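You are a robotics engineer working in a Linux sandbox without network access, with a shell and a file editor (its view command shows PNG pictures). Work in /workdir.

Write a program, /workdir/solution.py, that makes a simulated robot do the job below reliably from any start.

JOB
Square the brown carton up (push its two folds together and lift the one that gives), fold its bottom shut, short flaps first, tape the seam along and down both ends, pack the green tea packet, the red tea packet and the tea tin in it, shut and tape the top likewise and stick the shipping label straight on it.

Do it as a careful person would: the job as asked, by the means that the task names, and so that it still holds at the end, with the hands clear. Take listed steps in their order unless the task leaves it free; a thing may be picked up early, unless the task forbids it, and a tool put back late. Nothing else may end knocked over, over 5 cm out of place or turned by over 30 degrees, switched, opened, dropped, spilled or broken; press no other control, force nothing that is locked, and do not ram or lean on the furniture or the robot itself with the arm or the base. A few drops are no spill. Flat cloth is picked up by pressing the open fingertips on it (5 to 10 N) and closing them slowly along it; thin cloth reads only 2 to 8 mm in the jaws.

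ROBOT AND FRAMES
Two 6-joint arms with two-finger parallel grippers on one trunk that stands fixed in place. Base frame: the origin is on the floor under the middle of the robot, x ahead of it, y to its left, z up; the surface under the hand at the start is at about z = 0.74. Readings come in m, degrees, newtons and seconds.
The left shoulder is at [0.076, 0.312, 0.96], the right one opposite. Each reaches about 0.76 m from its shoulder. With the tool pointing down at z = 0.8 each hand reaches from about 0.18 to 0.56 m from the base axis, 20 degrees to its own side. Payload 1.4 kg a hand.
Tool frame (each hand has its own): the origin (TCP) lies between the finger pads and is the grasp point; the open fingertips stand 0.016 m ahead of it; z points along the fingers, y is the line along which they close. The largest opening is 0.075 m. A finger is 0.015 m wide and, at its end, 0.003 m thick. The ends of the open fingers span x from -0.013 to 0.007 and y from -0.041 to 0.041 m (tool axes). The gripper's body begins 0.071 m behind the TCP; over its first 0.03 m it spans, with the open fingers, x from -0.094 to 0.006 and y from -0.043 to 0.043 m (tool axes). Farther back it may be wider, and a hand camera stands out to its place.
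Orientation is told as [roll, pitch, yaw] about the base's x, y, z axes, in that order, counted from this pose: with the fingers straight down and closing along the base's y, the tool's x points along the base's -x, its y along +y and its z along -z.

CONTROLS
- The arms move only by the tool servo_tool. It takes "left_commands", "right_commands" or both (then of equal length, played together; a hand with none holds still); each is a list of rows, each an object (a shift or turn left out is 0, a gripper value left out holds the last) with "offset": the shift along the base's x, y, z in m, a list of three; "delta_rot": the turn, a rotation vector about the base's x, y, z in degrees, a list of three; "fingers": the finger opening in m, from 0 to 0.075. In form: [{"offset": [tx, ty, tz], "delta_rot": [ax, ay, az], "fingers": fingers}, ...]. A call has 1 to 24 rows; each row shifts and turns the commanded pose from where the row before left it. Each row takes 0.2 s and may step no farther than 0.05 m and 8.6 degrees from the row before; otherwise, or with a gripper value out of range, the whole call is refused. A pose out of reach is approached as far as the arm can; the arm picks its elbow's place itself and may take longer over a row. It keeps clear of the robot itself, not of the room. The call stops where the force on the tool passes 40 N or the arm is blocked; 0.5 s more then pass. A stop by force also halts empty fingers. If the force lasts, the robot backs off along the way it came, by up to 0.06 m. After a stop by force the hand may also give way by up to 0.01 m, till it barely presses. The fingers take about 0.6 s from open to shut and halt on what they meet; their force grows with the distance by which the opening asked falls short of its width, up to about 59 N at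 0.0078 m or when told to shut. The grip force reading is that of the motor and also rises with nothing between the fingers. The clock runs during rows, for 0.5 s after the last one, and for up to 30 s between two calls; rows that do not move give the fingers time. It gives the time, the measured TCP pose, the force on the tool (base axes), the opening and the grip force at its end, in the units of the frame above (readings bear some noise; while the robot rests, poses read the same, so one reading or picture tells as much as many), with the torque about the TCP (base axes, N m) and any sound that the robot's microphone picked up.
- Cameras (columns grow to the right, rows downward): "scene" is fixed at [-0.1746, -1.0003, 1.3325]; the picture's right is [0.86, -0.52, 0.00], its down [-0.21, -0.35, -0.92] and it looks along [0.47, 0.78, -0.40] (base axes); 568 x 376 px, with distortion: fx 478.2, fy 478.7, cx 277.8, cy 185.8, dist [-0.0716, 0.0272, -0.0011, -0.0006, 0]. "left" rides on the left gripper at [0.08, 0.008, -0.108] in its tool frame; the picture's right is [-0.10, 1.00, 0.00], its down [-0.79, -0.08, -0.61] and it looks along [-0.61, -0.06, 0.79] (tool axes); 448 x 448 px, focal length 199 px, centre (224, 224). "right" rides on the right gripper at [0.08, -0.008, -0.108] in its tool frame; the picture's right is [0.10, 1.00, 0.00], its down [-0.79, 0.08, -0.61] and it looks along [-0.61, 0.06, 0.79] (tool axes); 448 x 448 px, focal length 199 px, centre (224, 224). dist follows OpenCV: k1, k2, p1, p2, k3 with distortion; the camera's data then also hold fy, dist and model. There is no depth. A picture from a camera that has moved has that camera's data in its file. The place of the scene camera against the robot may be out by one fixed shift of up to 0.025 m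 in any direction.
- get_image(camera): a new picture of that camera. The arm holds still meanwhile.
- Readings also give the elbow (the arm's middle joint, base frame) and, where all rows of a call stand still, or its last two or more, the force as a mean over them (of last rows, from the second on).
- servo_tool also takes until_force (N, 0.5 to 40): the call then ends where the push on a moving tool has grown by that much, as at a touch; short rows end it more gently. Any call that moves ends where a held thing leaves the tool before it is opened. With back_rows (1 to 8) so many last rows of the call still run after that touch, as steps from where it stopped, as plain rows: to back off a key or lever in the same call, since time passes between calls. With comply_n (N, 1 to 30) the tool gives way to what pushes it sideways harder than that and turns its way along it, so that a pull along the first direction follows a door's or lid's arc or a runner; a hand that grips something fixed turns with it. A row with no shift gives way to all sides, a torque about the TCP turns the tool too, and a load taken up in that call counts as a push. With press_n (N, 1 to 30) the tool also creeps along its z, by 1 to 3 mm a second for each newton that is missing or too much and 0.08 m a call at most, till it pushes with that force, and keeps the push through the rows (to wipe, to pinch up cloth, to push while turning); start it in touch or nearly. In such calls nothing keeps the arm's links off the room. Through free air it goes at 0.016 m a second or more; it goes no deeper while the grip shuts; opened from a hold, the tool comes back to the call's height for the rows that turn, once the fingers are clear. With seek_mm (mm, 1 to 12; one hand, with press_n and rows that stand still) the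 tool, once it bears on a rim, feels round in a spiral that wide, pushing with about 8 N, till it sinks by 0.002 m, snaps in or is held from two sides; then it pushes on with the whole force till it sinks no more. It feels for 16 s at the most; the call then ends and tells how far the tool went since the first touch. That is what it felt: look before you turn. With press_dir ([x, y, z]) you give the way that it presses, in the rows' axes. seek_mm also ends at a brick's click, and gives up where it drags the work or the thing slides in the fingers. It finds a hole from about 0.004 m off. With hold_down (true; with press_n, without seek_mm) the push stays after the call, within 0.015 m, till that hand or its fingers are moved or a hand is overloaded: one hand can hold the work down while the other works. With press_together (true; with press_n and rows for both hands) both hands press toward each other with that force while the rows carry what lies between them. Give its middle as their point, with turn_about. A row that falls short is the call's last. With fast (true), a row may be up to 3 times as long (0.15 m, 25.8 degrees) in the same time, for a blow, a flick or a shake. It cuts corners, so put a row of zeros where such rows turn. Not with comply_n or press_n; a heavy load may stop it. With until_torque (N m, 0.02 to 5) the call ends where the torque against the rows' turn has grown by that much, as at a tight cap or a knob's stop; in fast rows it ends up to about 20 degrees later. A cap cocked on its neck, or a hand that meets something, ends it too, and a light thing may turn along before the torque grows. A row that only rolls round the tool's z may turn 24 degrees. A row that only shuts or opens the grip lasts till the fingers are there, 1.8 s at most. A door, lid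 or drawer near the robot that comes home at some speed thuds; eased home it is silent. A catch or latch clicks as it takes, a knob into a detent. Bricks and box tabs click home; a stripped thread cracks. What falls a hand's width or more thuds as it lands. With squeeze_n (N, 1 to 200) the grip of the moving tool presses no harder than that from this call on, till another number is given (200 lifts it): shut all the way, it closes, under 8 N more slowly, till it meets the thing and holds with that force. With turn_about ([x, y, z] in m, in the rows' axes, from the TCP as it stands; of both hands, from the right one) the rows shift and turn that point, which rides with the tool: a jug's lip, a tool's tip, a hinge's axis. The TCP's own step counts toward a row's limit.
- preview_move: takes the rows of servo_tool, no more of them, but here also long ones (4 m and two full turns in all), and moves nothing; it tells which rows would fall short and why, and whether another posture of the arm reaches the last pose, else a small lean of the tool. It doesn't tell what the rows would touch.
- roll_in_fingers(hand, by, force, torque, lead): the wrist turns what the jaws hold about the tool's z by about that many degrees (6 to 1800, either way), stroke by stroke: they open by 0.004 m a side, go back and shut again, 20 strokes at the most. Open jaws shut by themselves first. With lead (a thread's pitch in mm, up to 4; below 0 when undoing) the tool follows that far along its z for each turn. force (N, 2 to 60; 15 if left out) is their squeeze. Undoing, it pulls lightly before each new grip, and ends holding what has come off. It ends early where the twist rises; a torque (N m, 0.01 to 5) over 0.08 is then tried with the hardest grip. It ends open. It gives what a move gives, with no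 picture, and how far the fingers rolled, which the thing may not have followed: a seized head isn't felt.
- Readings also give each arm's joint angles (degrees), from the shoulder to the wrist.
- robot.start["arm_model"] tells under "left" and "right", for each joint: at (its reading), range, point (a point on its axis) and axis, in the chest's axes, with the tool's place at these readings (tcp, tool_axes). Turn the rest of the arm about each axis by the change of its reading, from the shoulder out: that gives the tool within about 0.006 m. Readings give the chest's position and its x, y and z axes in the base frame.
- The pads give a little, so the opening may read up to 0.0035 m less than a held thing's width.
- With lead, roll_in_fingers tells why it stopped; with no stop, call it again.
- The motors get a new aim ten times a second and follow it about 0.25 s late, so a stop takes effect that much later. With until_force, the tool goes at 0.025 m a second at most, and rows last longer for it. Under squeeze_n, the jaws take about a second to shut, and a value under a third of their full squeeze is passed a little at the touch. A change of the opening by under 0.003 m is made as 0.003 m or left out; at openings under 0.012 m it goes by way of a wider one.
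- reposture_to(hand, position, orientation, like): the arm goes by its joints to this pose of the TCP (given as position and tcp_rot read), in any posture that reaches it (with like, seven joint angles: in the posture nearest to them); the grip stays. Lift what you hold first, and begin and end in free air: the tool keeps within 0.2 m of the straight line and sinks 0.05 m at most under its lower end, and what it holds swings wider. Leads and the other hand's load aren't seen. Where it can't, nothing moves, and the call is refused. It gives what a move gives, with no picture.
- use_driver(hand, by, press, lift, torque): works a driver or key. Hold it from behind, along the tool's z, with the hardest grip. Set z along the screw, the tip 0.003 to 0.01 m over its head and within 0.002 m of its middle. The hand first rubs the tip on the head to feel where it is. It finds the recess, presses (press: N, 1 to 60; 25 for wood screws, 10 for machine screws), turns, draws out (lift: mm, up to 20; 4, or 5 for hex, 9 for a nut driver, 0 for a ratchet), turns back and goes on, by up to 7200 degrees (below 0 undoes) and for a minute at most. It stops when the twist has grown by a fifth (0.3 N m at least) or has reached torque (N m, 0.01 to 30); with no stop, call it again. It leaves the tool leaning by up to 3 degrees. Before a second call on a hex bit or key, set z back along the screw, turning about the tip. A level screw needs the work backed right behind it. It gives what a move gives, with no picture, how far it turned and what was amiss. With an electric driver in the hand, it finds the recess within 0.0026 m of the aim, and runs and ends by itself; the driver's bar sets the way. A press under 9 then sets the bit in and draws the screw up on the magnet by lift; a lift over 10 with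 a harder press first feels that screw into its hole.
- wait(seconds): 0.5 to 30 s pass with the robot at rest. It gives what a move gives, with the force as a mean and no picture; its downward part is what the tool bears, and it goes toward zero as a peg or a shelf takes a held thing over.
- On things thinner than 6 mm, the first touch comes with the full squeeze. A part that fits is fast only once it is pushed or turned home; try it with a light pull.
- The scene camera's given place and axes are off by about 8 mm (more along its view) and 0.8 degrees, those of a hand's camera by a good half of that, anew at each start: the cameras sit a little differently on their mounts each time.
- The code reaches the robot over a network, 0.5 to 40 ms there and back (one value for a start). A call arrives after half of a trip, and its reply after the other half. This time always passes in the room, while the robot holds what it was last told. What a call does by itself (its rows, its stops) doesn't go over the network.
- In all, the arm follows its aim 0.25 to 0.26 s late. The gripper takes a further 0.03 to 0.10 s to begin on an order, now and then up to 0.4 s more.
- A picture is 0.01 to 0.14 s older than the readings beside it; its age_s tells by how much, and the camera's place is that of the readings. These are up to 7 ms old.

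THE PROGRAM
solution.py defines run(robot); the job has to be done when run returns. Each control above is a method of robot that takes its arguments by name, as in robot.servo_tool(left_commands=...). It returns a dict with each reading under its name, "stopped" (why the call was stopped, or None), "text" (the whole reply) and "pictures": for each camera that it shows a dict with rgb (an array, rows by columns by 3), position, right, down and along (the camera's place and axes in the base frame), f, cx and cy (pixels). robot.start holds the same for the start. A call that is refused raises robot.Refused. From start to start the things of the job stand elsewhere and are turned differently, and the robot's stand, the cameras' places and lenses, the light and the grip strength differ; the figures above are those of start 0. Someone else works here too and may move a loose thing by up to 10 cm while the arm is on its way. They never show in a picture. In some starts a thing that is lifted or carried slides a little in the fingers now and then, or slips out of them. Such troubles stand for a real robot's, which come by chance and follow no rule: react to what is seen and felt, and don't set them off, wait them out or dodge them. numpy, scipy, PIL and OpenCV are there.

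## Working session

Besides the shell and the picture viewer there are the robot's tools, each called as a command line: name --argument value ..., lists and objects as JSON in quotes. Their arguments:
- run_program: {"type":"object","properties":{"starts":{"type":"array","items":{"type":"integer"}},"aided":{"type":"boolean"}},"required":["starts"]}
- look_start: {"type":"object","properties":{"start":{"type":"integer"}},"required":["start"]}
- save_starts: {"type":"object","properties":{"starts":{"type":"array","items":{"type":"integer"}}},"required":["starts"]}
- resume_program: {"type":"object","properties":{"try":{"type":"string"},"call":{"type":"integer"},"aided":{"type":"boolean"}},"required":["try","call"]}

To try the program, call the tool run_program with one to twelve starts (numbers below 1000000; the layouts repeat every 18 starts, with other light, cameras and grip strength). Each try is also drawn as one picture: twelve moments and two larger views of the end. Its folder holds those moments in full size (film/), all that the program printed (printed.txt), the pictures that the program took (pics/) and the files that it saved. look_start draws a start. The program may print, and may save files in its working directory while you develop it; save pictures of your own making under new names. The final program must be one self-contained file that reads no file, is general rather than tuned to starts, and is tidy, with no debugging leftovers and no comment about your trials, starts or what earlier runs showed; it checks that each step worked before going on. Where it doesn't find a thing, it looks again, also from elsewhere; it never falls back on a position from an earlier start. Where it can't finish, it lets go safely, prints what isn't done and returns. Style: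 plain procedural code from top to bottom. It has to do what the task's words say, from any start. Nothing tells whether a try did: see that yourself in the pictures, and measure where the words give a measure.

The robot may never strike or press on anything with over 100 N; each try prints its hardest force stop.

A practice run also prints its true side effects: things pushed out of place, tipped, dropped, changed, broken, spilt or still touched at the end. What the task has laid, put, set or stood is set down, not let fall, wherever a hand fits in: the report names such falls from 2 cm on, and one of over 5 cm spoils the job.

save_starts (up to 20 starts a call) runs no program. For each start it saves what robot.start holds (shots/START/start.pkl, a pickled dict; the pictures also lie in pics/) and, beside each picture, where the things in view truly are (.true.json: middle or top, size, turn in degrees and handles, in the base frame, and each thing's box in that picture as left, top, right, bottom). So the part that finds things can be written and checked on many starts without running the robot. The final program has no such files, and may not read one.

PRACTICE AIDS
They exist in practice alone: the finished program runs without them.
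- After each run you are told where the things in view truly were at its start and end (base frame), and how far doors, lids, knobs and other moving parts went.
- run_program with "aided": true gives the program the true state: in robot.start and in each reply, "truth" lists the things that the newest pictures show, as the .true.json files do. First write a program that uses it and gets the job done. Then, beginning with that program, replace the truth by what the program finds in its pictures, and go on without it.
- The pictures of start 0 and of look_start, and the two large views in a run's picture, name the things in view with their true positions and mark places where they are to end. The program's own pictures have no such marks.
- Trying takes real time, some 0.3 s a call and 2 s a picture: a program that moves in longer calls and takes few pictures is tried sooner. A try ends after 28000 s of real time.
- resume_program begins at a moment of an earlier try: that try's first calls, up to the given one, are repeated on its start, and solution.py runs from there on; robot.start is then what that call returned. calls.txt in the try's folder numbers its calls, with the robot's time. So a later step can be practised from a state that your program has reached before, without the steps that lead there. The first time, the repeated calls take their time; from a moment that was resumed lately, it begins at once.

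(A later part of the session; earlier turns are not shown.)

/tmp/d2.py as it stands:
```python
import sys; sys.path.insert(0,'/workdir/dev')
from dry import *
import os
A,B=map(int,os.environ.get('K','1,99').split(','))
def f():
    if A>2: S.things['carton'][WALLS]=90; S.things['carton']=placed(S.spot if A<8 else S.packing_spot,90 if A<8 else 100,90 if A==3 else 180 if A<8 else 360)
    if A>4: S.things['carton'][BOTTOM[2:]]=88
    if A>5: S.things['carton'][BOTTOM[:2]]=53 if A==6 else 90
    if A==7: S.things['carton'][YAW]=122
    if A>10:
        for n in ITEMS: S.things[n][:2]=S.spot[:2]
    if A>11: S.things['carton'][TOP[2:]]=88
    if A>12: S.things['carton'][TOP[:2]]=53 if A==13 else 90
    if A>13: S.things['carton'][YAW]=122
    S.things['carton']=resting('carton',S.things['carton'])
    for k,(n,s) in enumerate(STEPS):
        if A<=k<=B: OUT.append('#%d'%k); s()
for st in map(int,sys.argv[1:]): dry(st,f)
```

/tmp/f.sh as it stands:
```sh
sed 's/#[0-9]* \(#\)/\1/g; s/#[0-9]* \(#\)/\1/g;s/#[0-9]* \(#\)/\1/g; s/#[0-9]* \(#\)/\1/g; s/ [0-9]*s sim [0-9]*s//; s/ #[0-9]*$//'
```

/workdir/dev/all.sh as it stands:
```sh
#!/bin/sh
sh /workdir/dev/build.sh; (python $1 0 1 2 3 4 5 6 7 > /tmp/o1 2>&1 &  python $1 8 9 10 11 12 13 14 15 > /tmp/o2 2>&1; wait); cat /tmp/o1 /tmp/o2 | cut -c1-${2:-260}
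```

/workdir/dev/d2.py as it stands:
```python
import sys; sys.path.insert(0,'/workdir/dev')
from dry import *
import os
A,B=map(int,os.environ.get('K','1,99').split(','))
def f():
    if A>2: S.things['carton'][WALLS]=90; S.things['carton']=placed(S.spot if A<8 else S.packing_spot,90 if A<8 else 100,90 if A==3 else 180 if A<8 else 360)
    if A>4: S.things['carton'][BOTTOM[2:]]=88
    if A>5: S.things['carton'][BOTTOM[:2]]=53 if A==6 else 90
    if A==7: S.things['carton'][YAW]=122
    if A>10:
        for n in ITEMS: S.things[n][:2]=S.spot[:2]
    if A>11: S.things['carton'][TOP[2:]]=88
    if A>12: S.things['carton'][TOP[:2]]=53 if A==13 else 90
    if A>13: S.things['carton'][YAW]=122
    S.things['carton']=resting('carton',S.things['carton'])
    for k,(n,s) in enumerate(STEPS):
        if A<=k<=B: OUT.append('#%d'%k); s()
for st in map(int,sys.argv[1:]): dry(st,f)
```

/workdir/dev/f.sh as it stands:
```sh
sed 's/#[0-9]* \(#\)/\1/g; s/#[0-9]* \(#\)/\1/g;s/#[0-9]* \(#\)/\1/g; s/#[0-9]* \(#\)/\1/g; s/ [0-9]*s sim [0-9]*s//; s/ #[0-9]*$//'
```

```bash
cd /workdir && cat src/7_fold.py src/5_survey.py
```

```text
# ---------------------------------------------------------------- turning and folding the carton

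def pinching(state, hold, gap, push, lean, rise=0):
    """The shut fingertips of both hands are at the same point of the two short walls."""
    axes, moment = axes_of(state), dict(carton=state)
    for hand, side in SIDES.items():
        point = state[:3] + axes @ (hold + side * np.array([LENGTH / 2 + CARD + gap, -0.003, 0])) + rise * Z
        moment[hand] = Aim(point, turn(lean * axes[:, 0]) @ pointing(90, state[YAW] - 90 - side * 35, 0), -side * push * axes[:, 0], 0)
    return moment


def carrying(goal, hold, push):
    """The moments of taking the carton to a new state. Held off its middle, it swings a quarter turn."""
    start = S.things["carton"].copy()
    goal = np.r_[goal[:WALLS], start[WALLS:]]
    shares = np.linspace(0, 1, 7)[1:]
    states = [resting("carton", start + share * (goal - start)) for share in shares]
    first, last = (state[:3] + axes_of(state) @ hold for state in (start, goal))
    swings = goal[ROLL] != start[ROLL]
    top = np.r_[last[:2], max(state[2] + (axes_of(state) @ hold)[2] for state in states) + (0.015 if swings else 0.003)]
    moments = [pinching(start, hold, 0.05, 0, 45, 0.1), pinching(start, hold, 0.018, 0, 35), pinching(start, hold, 0, push, 35)]
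    for share, state in zip(shares, states):
        state[:3] = first + share * (top - first) - axes_of(state) @ hold
        moments.append(pinching(state, hold, 0, push, 35 + 35 * swings * share))
    lean = 35 + 35 * swings
    return moments + [pinching(goal, hold, 0, push, lean, 0.005 * swings), pinching(goal, hold, 0.025, 0, lean, 0.005 * swings),
                      pinching(goal, hold, 0.055, 0, 45, 0.08)]


def carry(goal, hold, push):
    swings = goal[ROLL] != S.things["carton"][ROLL]
    _, beside, pinch, *way, down, loose, away = approach(lambda: carrying(goal, hold, push), dict.fromkeys(SIDES, ANY_WAY))
    move(beside)
    settle(*SIDES)
    move(pinch, step=0.008)
    move(*way, step=0.01)
    trim(SIDES, 0.7, axes_of(goal)[:, 0])
    if swings:
        wait(6)
    move(down, step=0.006)
    move(loose, step=0.008)
    move(away)


def turn_over(roll, place, yaw):
    """Tumbles the carton away from the robot, quarter by quarter, till it has this roll."""
    for _ in range(6):
        state = S.things["carton"]
        latest = np.ceil(state[ROLL] / 90) * 90
        look("carton", [placed(state, state[YAW], angle) for angle in (latest, latest - 90)])
        state, across = S.things["carton"], carton_axes()[2]
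        if state[ROLL] == roll:
            return bring(place, yaw)
        if state[ROLL] == 90 and state[WALLS] < 72:
            square_up()
            continue
        hold = -0.035 * across if state[ROLL] % 180 else -0.05 * across - 0.011 * Z
        carry(placed(place, yaw, state[ROLL] + 90), hold @ axes_of(state), 5)
    raise Trouble("the carton does not turn over")


def on_long_flaps(state, rise, opening=None):
    """Each hand's fingers reach down on both sides of a long bottom flap."""
    moment = dict(carton=state)
    for (hand, side), flap in zip(SIDES.items(), solids_of("carton", state)[1:5:3]):
        along = flap.axes[:, 0]
        moment[hand] = Aim(flap.centre + side * 0.07 * along + (0.01 + rise) * Z, pointing(15, heading(-side * along), 0), 0 * Z, opening)
    return moment


def straighten():
    """Takes the skewed standing carton by two flaps and bends it the other way, so that it springs back to square."""
    def plan():
        state, walls = S.things["carton"].copy(), S.things["carton"][WALLS]
        bent = [skewed(angle, 0.5) for angle in np.linspace(walls, walls + (90 - walls) / SET, 5)[1:]]
        return ([on_long_flaps(state, rise, 0.04) for rise in (0.09, 0.045, 0)] + [on_long_flaps(state, 0, 0) for state in bent]
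                + [on_long_flaps(skewed(90, 0.5), 0), on_long_flaps(skewed(90, 0.5), 0.08, 0.03)])

    _, near, down, *bending, square, away = approach(plan, dict.fromkeys(SIDES, [8 * Y]))
    move(near)
    settle(*SIDES)
    move(down, step=0.01)
    play({hand: [S.joints[hand]] * 6 for hand in SIDES}, dict.fromkeys(SIDES, [0] * 6))
    for moment in bending + bending[-1:] * 2:
        move(moment, step=0.008)
        trim(SIDES, 0.6)
    wait(15)
    S.bias = {hand: 0.3 * bias for hand, bias in S.bias.items()}
    move(square, step=0.008)
    play({hand: [S.joints[hand]] * 4 for hand in SIDES}, dict.fromkeys(SIDES, [0.03] * 4))
    move(away, step=0.015)


def bring(place, yaw):
    """Shifts the standing carton to a place and a turn, unless it is there."""
    for _ in range(6):
        look("carton")
        state = S.things["carton"]
        if abs(state[WALLS] - 90) > 6 and state[BOTTOM[:2]].max() < 15:
            straighten()
        elif np.any(np.abs(state[[0, 1, YAW]] - [*place[:2], yaw]) > [0.018, 0.018, 6]):
            carry(placed(place, yaw), 0.02 * Z @ axes_of(state), 4 if state[ROLL] == 180 else 6)
        else:
            return
    raise Trouble("the carton does not go to its place")


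def upper_flaps():
    """The near and the far long flap, then the short ones."""
    return BOTTOM if S.things["carton"][ROLL] == 180 else TOP[[1, 0, 2, 3]]


def with_flaps(flaps, angle):
    state = S.things["carton"].copy()
    state[flaps] = angle
    return state


def fold(plan, leeway, bearing=None):
    """Folds flaps by a plan, holds them at the deepest and lets them rise again.

    Gives False, with the hands clear, where a flap did not follow."""
    _, beside, *moments = approach(plan, leeway)
    deepest = np.argmax([moment["carton"][upper_flaps()].sum() for moment in moments])
    move(beside)
    settle(*SIDES)
    for moment in moments[:deepest + 1] + [moments[deepest]] * 2:
        move(moment, step=0.012)
        if max(map(lag, SIDES)) > 0.022:
            back_off()
            return False
        for hand in SIDES:
            trim([hand], 0.6, bearing if moment[hand].force.any() else None)
    wait(15)
    S.bias = {hand: 0.5 * bias for hand, bias in S.bias.items()}
    move(*moments[deepest + 1:], step=0.012)
    return True


def check_flaps(folded, flaps, expected, least):
    look("carton", [with_flaps(flaps, expected * folded)], flaps)
    if not folded or S.things["carton"][flaps].min() < least:
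        raise Trouble("a flap stands up again")


def on_short_flaps(angle, reach, gap=0, push=0):
    """Each hand's shut fingertips are on one of the upper short flaps."""
    centre, along, _ = carton_axes()
    moment = dict(carton=with_flaps(upper_flaps()[2:], angle))
    for hand, side in SIDES.items():
        out, normal = side * along, swing(side * along, Z, angle)
        point = centre + SHORT_HINGE * Z + LENGTH / 2 * out + reach * swing(Z, -out, angle) + (0.0045 + gap) * normal
        moment[hand] = Aim(point, turn(-20 * along) @ pointing(32, heading(-out), -side * 10), -push * normal, 0)
    return moment


def fold_short_flaps():
    """Folds the short flaps on into the carton, so that they spring back to nearly level."""
    def plan():
        stages = ([(0, 0.075, 0.05), (0, 0.058, 0.015)] + [(angle, 0.056, 0, min(1 + angle / 12, 4.5)) for angle in range(0, 129, 16)]
                  + [(110, 0.05, 0, 2), (90, 0.05), (70, 0.05), (60, 0.05, 0.02), (0, 0.11, 0.02)])
        return [on_short_flaps(*stage) for stage in stages]

    if S.attempt:
        bring(S.spot, 90)
    check_flaps(fold(plan, dict.fromkeys(SIDES, [15 * X, 6 * Y, 30 * Z])), upper_flaps()[2:], 80, 65)


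def spanning(rise):
    """Each finger of the open right hand is on a short flap."""
    centre, along, across = carton_axes()
    return Aim(centre + 0.022 * across + (SHORT_HINGE + rise) * Z, leaning(along, 0, 18, 0), -3 * Z * (rise < 0), OPEN)


def on_edge(hand, angle, rise=0):
    """The side of the shut fingers bears down on a long flap's edge, so that the carton keeps its stand.

    The left ones slide onto their flap's face as it goes down, out of the other flap's way."""
    (centre, along, across), side = carton_axes(), SIDES[hand]
    back = np.interp(angle, [42, 78], [0, 0.04]) * (hand == "left")
    edge = centre + LONG_HINGE * Z + side * (0.078 * along - (WIDTH + CARD) / 2 * across) + min(FLAP + 0.016 - back, FLAP) * swing(Z, side * across, angle)
    force = np.interp(angle, [0, 15, 35], [1, 2, 0]) * side * across - (np.interp(angle, [25, 66], [9, 5.5]) + 40 * back) * Z
    axes = pointing(76 + 4 * side, heading(across) - 40 * side, 0)
    return Aim(edge + rise * Z + axes @ [-0.008, 0, max(0.016 - back, 0)], axes, force * (rise == 0), 0)


def fold_long_flaps():
    """Folds the near long flap while the right hand keeps the short ones down, which would block it; then the far one."""
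    def moment(near, far, short, left, right):
        return dict(left=left, right=right, carton=with_flaps(upper_flaps(), [near, far, short, short]))

    def angles(first):
        return np.linspace(first, 91, int(91 - first) // 10 + 2)

    def plan():
        near, far = S.things["carton"][upper_flaps()[:2]]
        above, down = (spanning(0.12), spanning(-0.005)) if far < 15 else (on_edge("right", far, 0.04),) * 2
        shut = on_edge("left", 91)
        return ([moment(near, far, 80, on_edge("left", near, 0.04), above),
                 moment(near, far, 80, on_edge("left", near, 0.012), spanning(0.035) if far < 15 else above),
                 moment(near, far, 90, on_edge("left", near, 0.003), down)]
                + [moment(angle, far, 90, on_edge("left", angle), down) for angle in angles(near)]
                + [moment(91, far, 90, shut, right) for right in (above, on_edge("right", far, 0.04), on_edge("right", far, 0.005))]
                + [moment(91, angle, 90, shut, on_edge("right", angle)) for angle in angles(far)]
                + [moment(angle, angle, 88, on_edge("left", angle, rise), on_edge("right", angle, rise))
                   for angle, rise in ((70, 0.001), (53, 0.003), (53, 0.05))])

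    if S.attempt:
        look("carton", flaps=upper_flaps()[:2])
        bring(S.spot, 90)
    check_flaps(fold(plan, dict.fromkeys(SIDES, [12 * X, 3 * Y]), Z), upper_flaps()[:2], 53, 45)
    S.things["carton"][upper_flaps()[2:]] = 88


# ---------------------------------------------------------------- the first look round

def begin(robot):
    S.robot, S.reply, S.heard, S.mount, S.taped = robot, robot.start, "", {}, False
    S.calibration, S.things, S.carried, S.taken_from, S.gun_shift = np.zeros(40), {}, {}, {}, np.zeros(6)
    S.far, S.unknown = 0.56, [box((0.17, -2, 0), (2, 2, TABLE + 0.13))]
    S.tool = {hand: (FINGERTIP, EYE) for hand in SIDES}
    S.load = {hand: np.zeros((0, 4)) for hand in SIDES}
    S.opening, S.push = dict.fromkeys(SIDES, OPEN), dict.fromkeys(SIDES, 0 * Z)
    S.sent, S.joints, S.bias, S.trend, S.aim = {}, {}, {}, {}, {}
    for hand in SIDES:
        resume_from_reading(hand)
        make_view(hand, robot.start["pictures"][hand])


# For each hand: the y of the spot to look at, and the joint angles to look from.
TOUR = {"right": [(-0.55, (-35, -15, 95, 65, 90, 0)), (-0.5, (5, 0, 90, 70, 60, 60)), (-0.3, (-20, -10, 100, 60, 110, -50)),
                  (-0.2, (30, 10, 80, 70, 70, 90)), (-0.1, (15, -15, 100, 55, 100, 0)), (-0.1, (40, 15, 85, 65, 80, -80))],
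        "left": [(0.1, (0, -10, 95, 65, 70, 0)), (0.0, (-35, 10, 85, 65, 100, 80)), (0.0, (-15, 15, 80, 70, 70, -70)),
                 (-0.15, (-60, 0, 95, 55, 115, -20)), (-0.2, (-45, 25, 70, 60, 90, 40))]}


def tour():
    views = [snap(hand) for hand in SIDES]
    for hand, stops in TOUR.items():
        park(OTHER[hand])
        for y, near in stops:
            views.append(glance(hand, np.array([0.44, y, TABLE]), 0.42, np.array(near)))
            if len(views) == 3:
                views.append(snap("scene"))
    park("left")
    return views + [snap("scene")]


def doubt_of(name, place, twist):
    """How far off a thing that stands on the table may be."""
    doubt = np.zeros(len(S.things[name]))
    doubt[[0, 1, YAW]] = place, place, twist * (name != "tea tin")
    return doubt


def discover(name, views):
    """Looks for a thing all over the table. Gives how well the pictures bear it out."""
    if name == "carton":
        S.things[name] = np.r_[0.47, -0.2, TABLE + 0.006, 90, 0, 90, 2, np.zeros(8)]
    else:
        S.things[name] = np.array([0.47, -0.2, GUN_HEIGHT if name == "tape gun" else BOARD_TOP, 0, 0, 0])
    search(views, name, np.array([0.3, 0.55]), {"tea tin": 0, "tape gun": 180, "feeder": 180}.get(name, 90))
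    return search(views, name, 0.012, 6) / len(views)


def recognise(views):
    """Finds the things in the pictures and calibrates the arms and the cameras by them."""
    S.calibration, S.information, S.things = np.zeros(40), np.diag(CALIBRATION_DOUBT ** -2), {}
    for view in views:
        place_camera(view)
    for hand in SIDES:
        calibrate_mount(hand, [view for view in views if view.camera == hand])
    unlearned = S.calibration.copy(), S.information.copy()
    for name in ("carton", "feeder") + ITEMS:
        if discover(name, [view for view in views if view.camera == "scene"]) < 0.8:
            del S.things[name]
    for slack in (0.015, 0):
        for view in views:
            align(view, slack)
        S.calibration, S.information = unlearned
        found, _ = fit(views, {name: doubt_of(name, 0.05, 10) for name in S.things}, (6, 5, 4, 3, 3, 2), learn=True)
        if slack:
            for name in ("carton", "feeder", "tape gun") + ITEMS:
                discover(name, views)
            for board, name, offset in (("tea board", "feeder", [-0.07, 0, 0]), ("gun board", "tape gun", [-0.14, 0.048, 0])):
                state = S.things[name]
                S.things[board] = np.r_[(state[:3] + axes_of(state) @ offset)[:2], TABLE, state[3:]]
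                search(views, board, 0.045, 12)
    return found


def lay_out():
    """Notes the free stretch of the table between the two boards, and the place to work at."""
    tea, gun = corners(solids_of("tea board")), corners(solids_of("gun board"))
    S.near, S.far = min(tea[:, 0].min(), gun[:, 0].min()), max(tea[:, 0].max(), gun[:, 0].max()) + 0.015
    S.right_end, S.left_end = gun[:, 1].max(), tea[:, 1].min()
    S.unknown = [box((S.near - 0.02, tea[:, 1].max() + 0.045, 0), (2, 2, TABLE + 0.065))]
    S.spot = np.array([max(min(0.42, S.far - 0.2), S.near + 0.075), S.left_end - 0.145, 0])
    S.packing_spot = np.minimum(S.spot, [1, max(-0.25 + 0.65 * (S.spot[0] - 0.42), S.left_end - 0.24), 0])


def survey():
    found = recognise(tour())
    if min(found.values()) < 0.3:
        S.calibration, S.things = np.zeros(40), {}
        raise Trouble(f"the {min(found, key=found.get)} was not found")
    lay_out()


# ---------------------------------------------------------------- looking again

def best_state(views, name, states, parts):
    """The state at which the pictures bear these parts of a thing out best."""
    others, scores = all_solids([name]) + ROBOT_BODY, []
    for state in states:
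        solids = solids_of(name, state)
        blockers = others + [solid for k, solid in enumerate(solids) if k not in parts]
        scores.append(sum(evidence(view, features(view, [solids[k] for k in parts], blockers), state[:3], np.zeros((1, 6)), 3)[0]
                          for view in views))
    return states[int(np.argmax(scores))].copy()


def locate(views, name):
    """Finds a thing where it was thought to be, or farther off if it fits clearly better there."""
    before = S.things[name].copy()
    search(views, name, 0.13, 45 * (name != "tea tin"))
    far_score, far_state = search(views, name, 0.01, 4 * (name != "tea tin")), S.things[name]
    S.things[name] = before
    if search(views, name, 0.015, 5 * (name != "tea tin")) < far_score - 0.15:
        S.things[name] = far_state


def refine(views, name, guesses, flaps):
    """Fits a thing to the pictures, the carton with some of its flaps. Gives the share of edges found and the doubt left."""
    doubt, tried = doubt_of(name, 0.01, 3), []
    for guess in guesses:
        S.things[name] = guess.copy()
        tried.append((search(views, name, np.array([0.05, 0.09]), 15), S.things[name]))
    if tried:
        S.things[name] = max(tried, key=lambda pair: pair[0])[1]
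    locate(views, name)
    for flap in flaps:
        states = np.repeat([S.things[name]], 30, 0)
        states[:, flap] = np.linspace(-45, 100, 30)
        S.things[name] = best_state(views, name, states, [3 * ((flap - BOTTOM[0]) % 4) + 1 + (flap >= TOP[0])])
        doubt[flap] = 5
    doubt[2] = 0.002
    if name == "carton":
        doubt[WALLS] = 5
    found, unsure = fit(views, landmarks() | {name: doubt})
    if name == "carton":
        S.things[name] = resting(name, S.things[name])
    return found[name], unsure[name][:2].max()


def skewed(walls, share=0):
    """The carton's state at another angle of its walls. Its long walls take a share of the change."""
    state = S.things["carton"].copy()
    state[YAW] += share * (walls - state[WALLS]) * np.cos(np.radians(state[ROLL]))
    state[WALLS] = walls
    return resting("carton", state)


def measure(views, name, guesses, flaps):
    """Tells how unsure a thing's place stays. An untaped carton that fits badly may have been skewed."""
    found, unsure = refine(views, name, guesses, flaps)
    if name == "carton" and found < 0.42 and S.things[name][WALLS] > 45 and S.things[name][BOTTOM[0]] < 75:
        found, unsure = refine(views, name, [S.things[name]] + [skewed(walls, 0.6) for walls in range(35, 105, 7)], flaps)
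    return unsure if found > 0.3 else np.inf


def landmarks():
    return {name: doubt_of(name, 0.0007, 0.3) for name in S.things if name not in S.carried.values()}


def measure_grip(views, hand):
    """Fits a carried thing to the pictures, and notes how it lies in the fingers."""
    name = S.carried[hand]
    state, (_, tcp, tool) = S.things[name], arm(hand, read_joints(hand))
    shown = [(view, features(view, solids_of(name), all_solids([name]))) for view in views]
    spread = np.array([0.005, 0.002, 0.005, 2, 6, 2]) * np.kron(np.eye(2), tool)

    def score(moves, blur):
        unlikely = (np.linalg.solve(spread, moves.T) ** 2).sum(0)
        return sum(evidence(view, feature, tcp, moves, blur) for view, feature in shown) - 0.01 * unlikely

    slip = anneal(score, np.random.default_rng(0).normal(size=(1500, 6)) @ spread.T, np.array([0.001] * 3 + [0.5] * 3))[0]
    S.things[name] = state_of(tcp + slip[:3] + turn(slip[3:]) @ (state[:3] - tcp), turn(slip[3:]) @ axes_of(state))
    found, _ = fit(views, landmarks() | {name: np.array([0.004] * 3 + [1.5] * 3)})
    if found[name] > 0.3:
        use(hand, (S.things[name][:3] - tcp) @ tool, tool.T @ axes_of(S.things[name]))
    S.things[name] = state_of(*where(hand))


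def look(name, guesses=(), flaps=(), within=0.002):
    """Finds a thing again, if need be from elsewhere. Tells whether it and the hands stayed put."""
    before, points = S.things[name].copy(), corners(solids_of(name))
    wait(0.5)
    S.views = [snap(camera) for camera in ("scene", *SIDES) if camera == "scene" or camera in S.carried or in_field(camera, points)]
    if measure(S.views, name, guesses, flaps) < within:
        for hand in S.carried:
            if S.carried[hand] == "tape gun":
                measure_grip(S.views, hand)
        return np.linalg.norm(S.things[name][:2] - before[:2]) < 0.015 and abs(S.things[name][YAW] - before[YAW]) < 8
    for hand in sorted(set(SIDES) - set(S.carried), key=lambda hand: np.linalg.norm(FEET[hand] - before[:3])):
        S.things[name] = before.copy()
        S.views.append(glance(hand, points.mean(0), 0.35))
        if measure(S.views, name, guesses, flaps) < 1.5 * within:
            return False
    S.things[name] = before
    raise Trouble(f"the {name} was not found")


def approach(plan, leeway, name="carton", tools=None, within=0.002):
    """Takes the hands to the first moment of a plan, and plans anew by a last look from there."""
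    for attempt in range(4):
        moments = plan()
        turn_hands(moments, leeway, tools, [name] if name in GRIPPED else [])
        travel(moments[0])
        if look(name, within=within * (1 + attempt)):
            return plan()
    raise Trouble(f"the {name} does not stay where it is")
```

```bash
cd /workdir && cat src/8a_tape.py src/8b_pack.py
```

```text
# ---------------------------------------------------------------- taking and setting down

def gripping(tip, axes):
    """The tool of a hand whose fingertips and axes are these, in the axes of the thing it holds."""
    return FINGERTIP - axes.T @ tip, axes.T


def over(state, rise=0, opening=None, press=0):
    return Aim(state[:3] + rise * Z, axes_of(state), -press * Z, opening)


def hold(hand, name, squeeze, sag=0):
    """Shuts the fingers on a thing, whose axes are the hand's working axes."""
    grip(hand, 0, squeeze_n=squeeze)
    if abs(grip(hand, 0) - GRIPPED[name]) > 0.005:
        grip(hand, GRIPPED[name] + 0.022, squeeze_n=200)
        raise Trouble(f"the fingers missed the {name}")
    point, frame = S.tool[hand]
    rims = outline(SHAPES[name])[0][::5]
    rims[:, 2] -= sag * (rims[:, 0] - rims[:, 0].min())
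    S.carried[hand], S.load[hand] = name, np.c_[point + rims @ frame.T, np.full(len(rims), 0.004)]
    S.opening[hand] = GRIPPED[name]
    S.taken_from.setdefault(name, S.things[name].copy())


def let_go(hand, opening, state):
    del S.taken_from[S.carried[hand]]
    S.things[S.carried[hand]] = state * [1, 1, 1, 0, 0, 1]
    forget_load(hand)
    grip(hand, opening, squeeze_n=200)


def take(hand, name, tool, leeway, squeeze, yaw=0, goals=()):
    """Grips a thing from above, so that it can be set down at the goals.

    With a yaw it takes a thing that looks the same when turned by that much."""
    def plan():
        state, opening = S.things[name] + yaw * np.eye(6)[YAW], min(GRIPPED[name] + 0.035, 0.07)
        return ([{hand: over(state, rise, opening)} for rise in (0.1, 0.04, 0)]
                + [{hand: over(goal, rise)} for goal in goals for rise in (0.07, 0)])

    _, near, down, *_ = approach(plan, {hand: leeway}, name, {hand: tool})
    move(near)
    settle(hand)
    creep(hand, down[hand])
    hold(hand, name, squeeze)


def set_down(hand, state):
    """Sets what a hand carries down in this state, and lifts the open hand off it."""
    name = S.carried[hand]
    board = "gun board" if name == "tape gun" else "tea board"
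    _, near, down = approach(lambda: [{hand: over(state, rise)} for rise in (0.09, 0.03, 0)], {hand: []}, board, within=0.01)
    move(near, step=0.012)
    settle(hand)
    creep(hand, down[hand]._replace(force=-2.5 * Z), 0.016, 0.018)
    let_go(hand, min(GRIPPED[name] + 0.035, 0.068), state)
    move({hand: shifted(hand, 0.09 * Z)})


# ---------------------------------------------------------------- taping

HANDLE = np.array([-0.185, 0.036, -0.0205])
TO_SHIFT = gripping(HANDLE, pointing(25, 0, 0))
TO_TAPE = gripping(HANDLE, pointing(22, 0, 180))
TAPING_YAW = 122


def gun_change(angle, pull):
    """The change of the tape gun's state when it is turned about its middle and pulled toward the arm."""
    state = S.things["tape gun"]
    middle = axes_of(state) @ [-0.12, 0.048, 0]
    return np.r_[middle - turn(angle * Z) @ middle + pull * unit((FEET["right"] - state[:3] - middle) * [1, 1, 0]), 0, 0, angle]


def shift_gun(change):
    take("right", "tape gun", TO_SHIFT, [8 * Y], 200, goals=[S.things["tape gun"] + change])
    start = S.things["tape gun"].copy()
    move(*[dict(right=over(start + share * change, 0.012)) for share in (0, 0.25, 0.5, 0.75, 1)], step=0.008)
    move(dict(right=over(start + change, press=2)), step=0.005)
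    S.gun_shift += start + change - S.taken_from["tape gun"]
    let_go("right", 0.056, start + change)
    move(dict(right=shifted("right", 0.07 * Z)))


def fetch_gun():
    """Takes the tape gun. Where the wrist can't turn far enough for that, it shifts the gun first."""
    def cost(angle, pull):
        moments = [dict(right=over(S.things["tape gun"] + gun_change(angle, pull), rise, 0.056)) for rise in (0, 0.1)]
        return adapt(moments, {"right": []}, {"right": TO_TAPE}, ["tape gun"])[0] + angle / 20 + 30 * pull

    for _ in range(3):
        look("tape gun", within=0.008)
        best = min(((angle, pull) for angle in range(0, 75, 5) for pull in (0, 0.03, 0.06, 0.09)), key=lambda choice: cost(*choice))
        if cost(0, 0) < cost(*best) + 6:
            take("right", "tape gun", TO_TAPE, [2 * Y], 200)
            move(dict(right=shifted("right", 0.1 * Z)), step=0.012)
            return
        shift_gun(gun_change(*best))
    raise Trouble("the tape gun can't be taken")


def lay_gun_as_it_was():
    if np.abs(S.gun_shift).max() > 0.01:
        shift_gun(-S.gun_shift)
        look("tape gun")


def rolling(place, height, tilt, push=0, press=0):
    """The gun's roller is in the seam's plane, so far along and above the carton's middle."""
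    centre, along, across = carton_axes()
    axes = np.array([swing(-along, -Z, tilt), swing(Z, -along, tilt), -across]).T
    return Aim(centre + place * along + height * Z, axes, push * along - press * Z)


def straddling(rise, press=0):
    """Each finger of the open left hand holds a long flap down."""
    centre, along, _ = carton_axes()
    return Aim(centre + 0.065 * along + (0.054 + rise) * Z, pointing(45, heading(-along), 0), -press * Z, OPEN)


def pinning(rise, press=0):
    """The shut left fingertips hold the carton down beside the tape's way."""
    centre, along, across = carton_axes()
    return Aim(centre + 0.06 * along + 0.056 * across + (0.054 + rise) * Z, pointing(52, heading(along) + 131, -70), -press * Z, 0)


# The roller's way: place, height, the gun's tilt, the push along the carton and the push down.
UP_THE_END = [(-0.12, 0, 85, 2), (-0.12, 0, 85, 5), (-0.12, 0.02, 85, 5.5), (-0.12, 0.04, 85, 4.5)]
FIRST_HALF = [(-0.12, 0.054, 82, 2), (-0.118, 0.064, 85), (-0.105, 0.064, 82, 0, 3)] + [(place, 0.064, 75, 0, 7) for place in (-0.08, -0.05, -0.02)]
SECOND_HALF = [(0.01, 0.064, 65, 0, 7), (0.04, 0.064, 55, 0, 7), (0.07, 0.064, 45, 0, 7), (0.095, 0.064, 40, 0, 7),
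               (0.106, 0.064, 37, 0, 3), (0.117, 0.06, 35)]
OVER_THE_EDGE = (0.122, 0.045, 35)
DOWN_THE_END = [(0.118, 0.042, 35, -2.5), (0.118, 0.033, 34, -4.5), (0.118, 0.02, 32, -4.5), (0.118, 0.01, 31, -4.5)]
CUTTING = [(0.118, 0.003, tilt, -4) for tilt in (31, 39, 47, 54, 59)]
AWAY = [(0.18, 0.025, 55), (0.19, 0.06, 55), (0.19, 0.11, 55)]


def roll_tape(way, bearing):
    for stage in way:
        move(dict(right=rolling(*stage)), step=0.007)
        trim(["right"], 0.7, bearing)


def note_end_wall():
    """Notes the carton where the roller feels its end, if it has slid."""
    along = carton_axes()[1]
    slid = (where("right")[0] - S.aim["right"].point) @ along
    S.things["carton"][:3] += along * (slid - np.clip(slid, -0.006, 0.006))


def roll_over_edge():
    """Leads the roller on till it sinks beyond the carton's far edge."""
    for _ in range(8):
        move(dict(right=rolling(*OVER_THE_EDGE)), step=0.007)
        if where("right")[0][2] < S.aim["right"].point[2] + 0.006:
            return
        S.things["carton"][:3] += 0.006 * carton_axes()[1]
    raise Trouble("the roller does not find the carton's far end")


def tape_seam():
    """Holds the long flaps down and runs the tape up one end, along the seam and down the other end."""
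    def first_plan():
        shut = with_flaps(upper_flaps(), 90)
        return ([dict(right=rolling(-0.2, 0.12, 60), left=straddling(0.1))]
                + [dict(right=rolling(*stage), left=straddling(0), carton=shut) for stage in (UP_THE_END[0], FIRST_HALF[-1])])

    approach(first_plan, {"right": [], "left": [5 * X, 12 * Y, 8 * Z]})
    along = carton_axes()[1]
    move(dict(left=straddling(0.05)))
    settle("left")
    for rise, press in ((0.02, 4), (0, 8), (0, 11 if S.things["carton"][ROLL] == 180 else 15)):
        move(dict(left=straddling(rise, press)), step=0.01)
        trim(["left"], 0.7, Z)
    S.things["carton"][upper_flaps()] = 90

    move(dict(right=rolling(-0.2, 0.05, 80)), dict(right=rolling(-0.15, 0, 85)), step=0.015)
    settle("right")
    S.heard = ""
    roll_tape(UP_THE_END, along)
    note_end_wall()
    roll_tape(FIRST_HALF[:1], along)
    roll_tape(FIRST_HALF[1:], Z)
    if "rip" not in S.heard:
        raise Trouble("the tape did not take")

    move(dict(left=straddling(0.02)), dict(left=shifted("left", 0.02 * along + 0.06 * Z, opening=0)), step=0.012)
    turn_hands([dict(left=pinning(0.05))] + [dict(left=pinning(0), right=rolling(*stage)) for stage in (SECOND_HALF + DOWN_THE_END + CUTTING)[::2]],
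               {"left": ANY_WAY, "right": []})
    travel(dict(left=pinning(0.05)))
    move(dict(left=pinning(0.02)))
    settle("left")
    move(dict(left=pinning(0, 12)), step=0.01)
    roll_tape(SECOND_HALF, Z)
    roll_over_edge()
    S.heard = ""
    roll_tape(DOWN_THE_END, along)
    for stage in CUTTING:
        if "snap" not in S.heard:
            roll_tape([stage], along)
    move(dict(right=shifted("right", 0.02 * along)), *[dict(right=rolling(*stage)) for stage in AWAY[:-1]], step=0.008)
    if "snap" not in S.heard:
        raise Trouble("the tape was not cut")
    move(dict(left=pinning(0.03)), step=0.012)
    withdraw(["left"], 0.06)
    park("left")
    move(dict(right=rolling(*AWAY[-1])))


def taped_share(points, aside):
    """The share of the points in sight that differ in colour from the card beside them."""
    taped = np.zeros(0)
    for view in S.views:
        depth = cv2.cvtColor(cv2.blur(view.rgb.astype(np.float32), (3, 3)), cv2.COLOR_RGB2HSV)[..., 1]
        for shift in (aside, -aside):
            sight = in_sight(view, points, all_solids()) & in_sight(view, points + shift, all_solids())
            contrast = np.abs(pixel(depth, project(view, points)) - pixel(depth, project(view, points + shift)))
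            taped = np.r_[taped, contrast[sight] > 0.08]
    return (taped.sum() + 2) / (len(taped) + 2)


def check_seam():
    """Looks whether the flaps stay shut and the tape lies on the seam and down both ends."""
    centre, along, across = carton_axes()
    for hand in ("right", "left"):
        face(hand, centre + SIDES[hand] * 0.07 * along + 0.04 * Z, 0.3, slant=SIDES[hand] * along + Z)
    look("carton", flaps=upper_flaps()[:2])
    if S.things["carton"][upper_flaps()[:2]].min() < 75:
        raise Trouble("the tape does not hold the flaps")
    S.things["carton"][upper_flaps()] = 90
    centre, along, across = carton_axes()
    steps = np.linspace(-1, 1, 9)[:, None]
    stretches = [centre + 0.09 * steps * along + 0.055 * Z] + [centre + side * 0.11 * along + (0.03 + 0.01 * steps) * Z for side in (-1, 1)]
    if min(taped_share(points, 0.05 * across) for points in stretches) < 0.5:
        raise Trouble("a stretch of the seam or an end is bare")


def seal():
    if S.attempt:
        look("carton", flaps=upper_flaps()[:2])
    if not S.taped:
        if "right" not in S.carried:
            bring([S.spot[0], min(S.spot[1], -0.16)], TAPING_YAW)
            fetch_gun()
        tape_seam()
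        S.taped = True
    if "tape gun" in S.taken_from:
        if "right" not in S.carried:
            fetch_gun()
        set_down("right", S.taken_from["tape gun"])
    S.taped = False
    check_seam()


# ---------------------------------------------------------------- packing

PACKING_YAW = 100


def in_carton(name):
    centre, along, across = carton_axes()
    offset = S.things[name][:3] - centre
    return abs(offset @ along) < LENGTH / 2 and abs(offset @ across) < WIDTH / 2


def margin(name, state, others):
    """How far a thing in this state would be from the others."""
    points = outline(solids_of(name, state))[0]
    return clearance(np.c_[points, np.zeros(len(points))], [s for other in others if other != name for s in solids_of(other)]).min()


def packing_tool(name):
    """The slanted grip with which the hand and its camera fit between the carton's ends."""
    return gripping(np.array([0 if name == "tea tin" else 0.02, 0, 0.02]), pointing(35, 0, 0))


def best_turn(hand, name, state, tool):
    """The cost of taking a thing in this state, and by which of its turns that look alike."""
    return min((adapt([{hand: over(state + yaw * np.eye(6)[YAW], rise, 0.07)} for rise in (0, 0.1)], {hand: []}, {hand: tool}, [name])[0], yaw)
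               for yaw in range(0, 360, 20 if name == "tea tin" else 180))


def set_within_reach(name):
    """The left hand sets a thing down beside the carton, where the right one can take it."""
    tool = gripping(np.array([0, 0, 0.016]), pointing(28, 0, 0))
    spots = [np.r_[x, S.left_end - y, TABLE, 0, 0, yaw] for x in np.arange(S.near + 0.05, S.far - 0.08, 0.03)
             for y in (0.045, 0.06, 0.08) for yaw in ((0,) if name == "tea tin" else (-25, 0))]
    spots = [spot for spot in spots if margin(name, spot, S.things) > 0.007]
    if not spots:
        raise Trouble(f"there is no room for the {name}")
    spot = min(spots, key=lambda spot: best_turn("left", name, spot, tool)[0] + best_turn("right", name, spot, packing_tool(name))[0])
    spot[YAW] += best_turn("left", name, spot, tool)[1]
    if "left" not in S.carried:
        take("left", name, tool, [12 * Y], 15, best_turn("left", name, S.things[name], tool)[1], [spot])
        move(dict(left=shifted("left", 0.07 * Z)), step=0.012)
    set_down("left", spot)
    park("left")


def slot(name, end, side):
    """The state of a thing in one end of the carton and so far to one side. It leans off that side."""
    centre, along, across = carton_axes()
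    lean = np.interp(abs(side), [0.018, 0.037], [0, 16])
    place = centre + end * (0.073 if name == "tea tin" else 0.051) * along + side * across - (SHORT_HINGE - CARD / 2) * Z
    return np.r_[place, -end * np.sign(side) * lean, 0, heading(end * along)]


def pack(name):
    def plan(end, side):
        state = slot(name, end, side)
        above, inside, down = (over(state, rise) for rise in (0.205, 0.11, 0.004 + 0.00045 * abs(state[ROLL])))
        return [dict(right=aim) for aim in (above._replace(axes=turn(-10 * Y) @ above.axes), inside, down)]

    def cost(end, side):
        crowding = max(0.02 - margin(name, slot(name, end, side) * [1, 1, 1, 0, 1, 1], ITEMS), 0)
        return adapt(plan(end, side), {"right": []})[0] + (crowding / 0.003) ** 2

    if "right" not in S.carried:
        if not S.carried:
            bring(S.packing_spot, PACKING_YAW)
            look(name, within=0.008)
            if in_carton(name):
                return
        if S.carried or best_turn("right", name, S.things[name], packing_tool(name))[0] > 12:
            set_within_reach(name)
        take("right", name, packing_tool(name), [], 20, best_turn("right", name, S.things[name], packing_tool(name))[1])
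        move(dict(right=shifted("right", 0.08 * Z)), step=0.012)
    sides = (-0.036, -0.03, 0, 0.03, 0.036) if name == "tea tin" else (-0.036, 0.036)
    slots = sorted(((end, side) for end in (-1, 1) for side in sides), key=lambda choice: cost(*choice))
    end, side = slots[S.attempt // 2]
    above, inside, down = approach(lambda: plan(end, side), {"right": []})
    move(above)
    settle("right")
    creep("right", inside["right"])
    creep("right", down["right"], 0.015, 0.014)
    let_go("right", GRIPPED[name] + 0.009, slot(name, end, side))
    S.bias["right"] *= 0.5
    move(inside, above, step=0.015)
    look(name)
    if not in_carton(name):
        raise Trouble(f"the {name} is not in the carton")


# ---------------------------------------------------------------- labelling

def peeling(back, rise, opening=None):
    """The label is so far back from and above its place on the feeder."""
    state = S.things["feeder"]
    return dict(left=Aim(state[:3] + axes_of(state) @ [-back, 0, 0.073 + rise], axes_of(state), 0 * Z, opening))


def label_place(flip):
    centre, along, across = carton_axes()
    return np.r_[centre + 0.03 * across + (LONG_HINGE + CARD) * Z, 0, 0, heading(along) + flip]


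def laying(flip, ahead, rise, opening=None):
    """The label's held end is so far ahead of and above its place on the carton."""
    aim = over(label_place(flip), rise, opening)
    return dict(left=aim._replace(point=aim.point + ahead * aim.axes[:, 0]))


def dabbing(flip, x, y, rise, press=0):
    state = label_place(flip)
    return dict(right=Aim(state[:3] + axes_of(state) @ [x, y, rise], pointing(30, S.things["carton"][YAW] - 73, 0), -press * Z, 0))


def fetch_label():
    def plan():
        return [peeling(0.06, 0.03, 0.03), peeling(0.04, 0, 0.03), peeling(0, 0, 0.03), peeling(0.08, 0.04, 0), peeling(0.11, 0.12)]

    look("feeder", within=0.008)
    choices = [(flip, gripping(np.array([-0.043, 0, 0]), pointing(66, 0, roll))) for roll in (90, -90) for flip in (0, 180)]
    (_, tools), S.flip = min(((adapt(plan() + [laying(flip, 0.018, 0.11), laying(flip, 0, 0.015)], {"left": [4 * X]}, {"left": tool}), flip)
                              for flip, tool in choices), key=lambda pair: pair[0][0])
    _, before, at, *away = approach(plan, {"left": []}, "feeder", tools)
    move(before)
    settle("left")
    creep("left", at["left"])
    S.things["label"] = state_of(*at["left"][:2])
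    hold("left", "label", 200, 0.7)
    move(away[0], step=0.004)
    move(away[1], step=0.01)


def label_on_feeder():
    label = solids_of("feeder")[1]
    view = glance("left", label.centre, 0.25)
    points = label.centre + 0.5 * rim(label.half, False)[:, :3] @ label.axes.T
    return pixel(colour_map(view, "white"), project(view, points)).mean() > 0.4


def stick_label():
    """Lays the label's free end down, presses it while the left hand lets go, and dabs the rest on."""
    def plan():
        return [laying(S.flip, 0.018, 0.11) | dabbing(S.flip, 0.1, 0, 0.1), laying(S.flip, 0, 0.015) | dabbing(S.flip, 0.02, 0, 0)]

    if not S.carried and (not S.attempt or label_on_feeder()):
        S.things.pop("label", None)
        fetch_label()
    if "left" in S.carried:
        approach(plan, {"left": [], "right": ANY_WAY})
        move(laying(S.flip, 0.018, 0.085), step=0.01)
        settle("left")
        move(*[laying(S.flip, *stage) for stage in ((0.018, 0.065), (0.015, 0.05), (0.008, 0.035), (0.003, 0.022), (0, 0.014))], step=0.005)
        move(dabbing(S.flip, 0.025, 0, 0.025))
        settle("right")
        move(dabbing(S.flip, 0.02, 0, 0, 8), step=0.006)
        let_go("left", 0.012, label_place(S.flip))
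        move(laying(S.flip, -0.048, 0.024), step=0.004)
        move(laying(S.flip, -0.1, 0.08), step=0.01)
        park("left")
        move(dabbing(S.flip, 0.02, 0, 0.015), step=0.008)
        for x, y in ((0.043, 0.024), (0.043, -0.024), (0, -0.024), (0, 0.024), (-0.043, 0.024), (-0.043, -0.024)):
            move(dabbing(S.flip, x, y, 0.012))
            move(dabbing(S.flip, x, y, 0, 6), dabbing(S.flip, x, y, 0, 6), dabbing(S.flip, x, y, 0.012), step=0.006)
        move(dabbing(S.flip, 0, 0, 0.1))
    if "label" not in S.things:
        raise Trouble("the label was not found")
    look("label")
    miss = S.things["label"] - label_place(S.flip)
    if np.linalg.norm(miss[:3]) > 0.025 or abs(wrap(miss[YAW], 180)) > 6:
        raise Trouble("the label is not straight on the carton")
```

```bash
cd /workdir && K=6,16 sh dev/all.sh dev/d2.py 420 | sh dev/f.sh
```

```text
0 spot [420. -96.] #8 RELAY[355. -11. -25.]
1 spot [ 420. -197.]
2 spot [420. -93.] #8 RELAY[331.  -8. -25.]
3 spot [ 420. -186.] #9 pack:c3{}
4 spot [ 480. -297.] #6 carry:c12{} take:c10{4r:tape g-6(b6)} grip:r[sp19 room-4 arm240] #9 pack:c5{} #11 fold:c21{10l:carton-1(b7)} #13 carry:c9{} #14 take:c9{4r:tape g-5(b21)} grip:r[sp40 room-3 arm328]
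5 spot [ 420. -103.] #8 RELAY[368. -18. -25.]
6 spot [ 420. -246.]
7 spot [ 370. -141.] #8 RELAY[327. -56. -25.] #9 RELAY[327. -56. -25.] #13 carry:c3{}
8 spot [ 420. -103.] #8 RELAY[372. -18. -25.]
9 spot [ 425. -229.] #8 take:c119{1l:feeder3(b21) 2l:feeder3(b21),tea bo-0(b21) 3l:carton-14(b6) 4l:tea bo2(b21),carton-14(b6),room-0(b21)} set_down:c166{0l:carton-14(b6) 1l:carton-14(b6) 2l:tea bo2(b21),carton-14(b6),room-0(b21)} RELAY[ 550. -129.  -25.] take:c55{2r:carton-0(b17),arm-carton-14} #9 take:c116{2l:feeder3(b21) 3l:carton-13(b14) 4l:carton-16(b14),arm-carton-11} set_down:c134{0l:carton-
10 spot [ 412. -166.] #8 RELAY[326. -66. -25.] #9 RELAY[326. -66. -25.]
11 spot [ 424. -148.] #8 RELAY[399. -63. -25.]
12 spot [ 420. -195.] #8 take:c16{3l:carton-0(b8) 4l:carton-0(b8)} RELAY[326. -95.   0.] take:c11{1r:carton1(b8) 2r:carton1(b8)}
13 spot [ 382. -191.] #8 take:c15{4l:carton-2(b10)} set_down:c20{1l:carton-2(b10) 2l:carton-2(b10)} RELAY[ 342. -106.  -25.] #9 RELAY[342. -91.   0.] #13 carry:c3{}
14 spot [ 439. -161.] #8 RELAY[414. -61. -25.] #9 pack:c9{0r:sp2(j3)} #13 tape_seam:r[sp27 room65 arm-2] tape_seam:l[sp39 room89 arm-2]
15 spot [ 420. -143.] #8 RELAY[329. -58. -25.] #9 take:c13{}
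```

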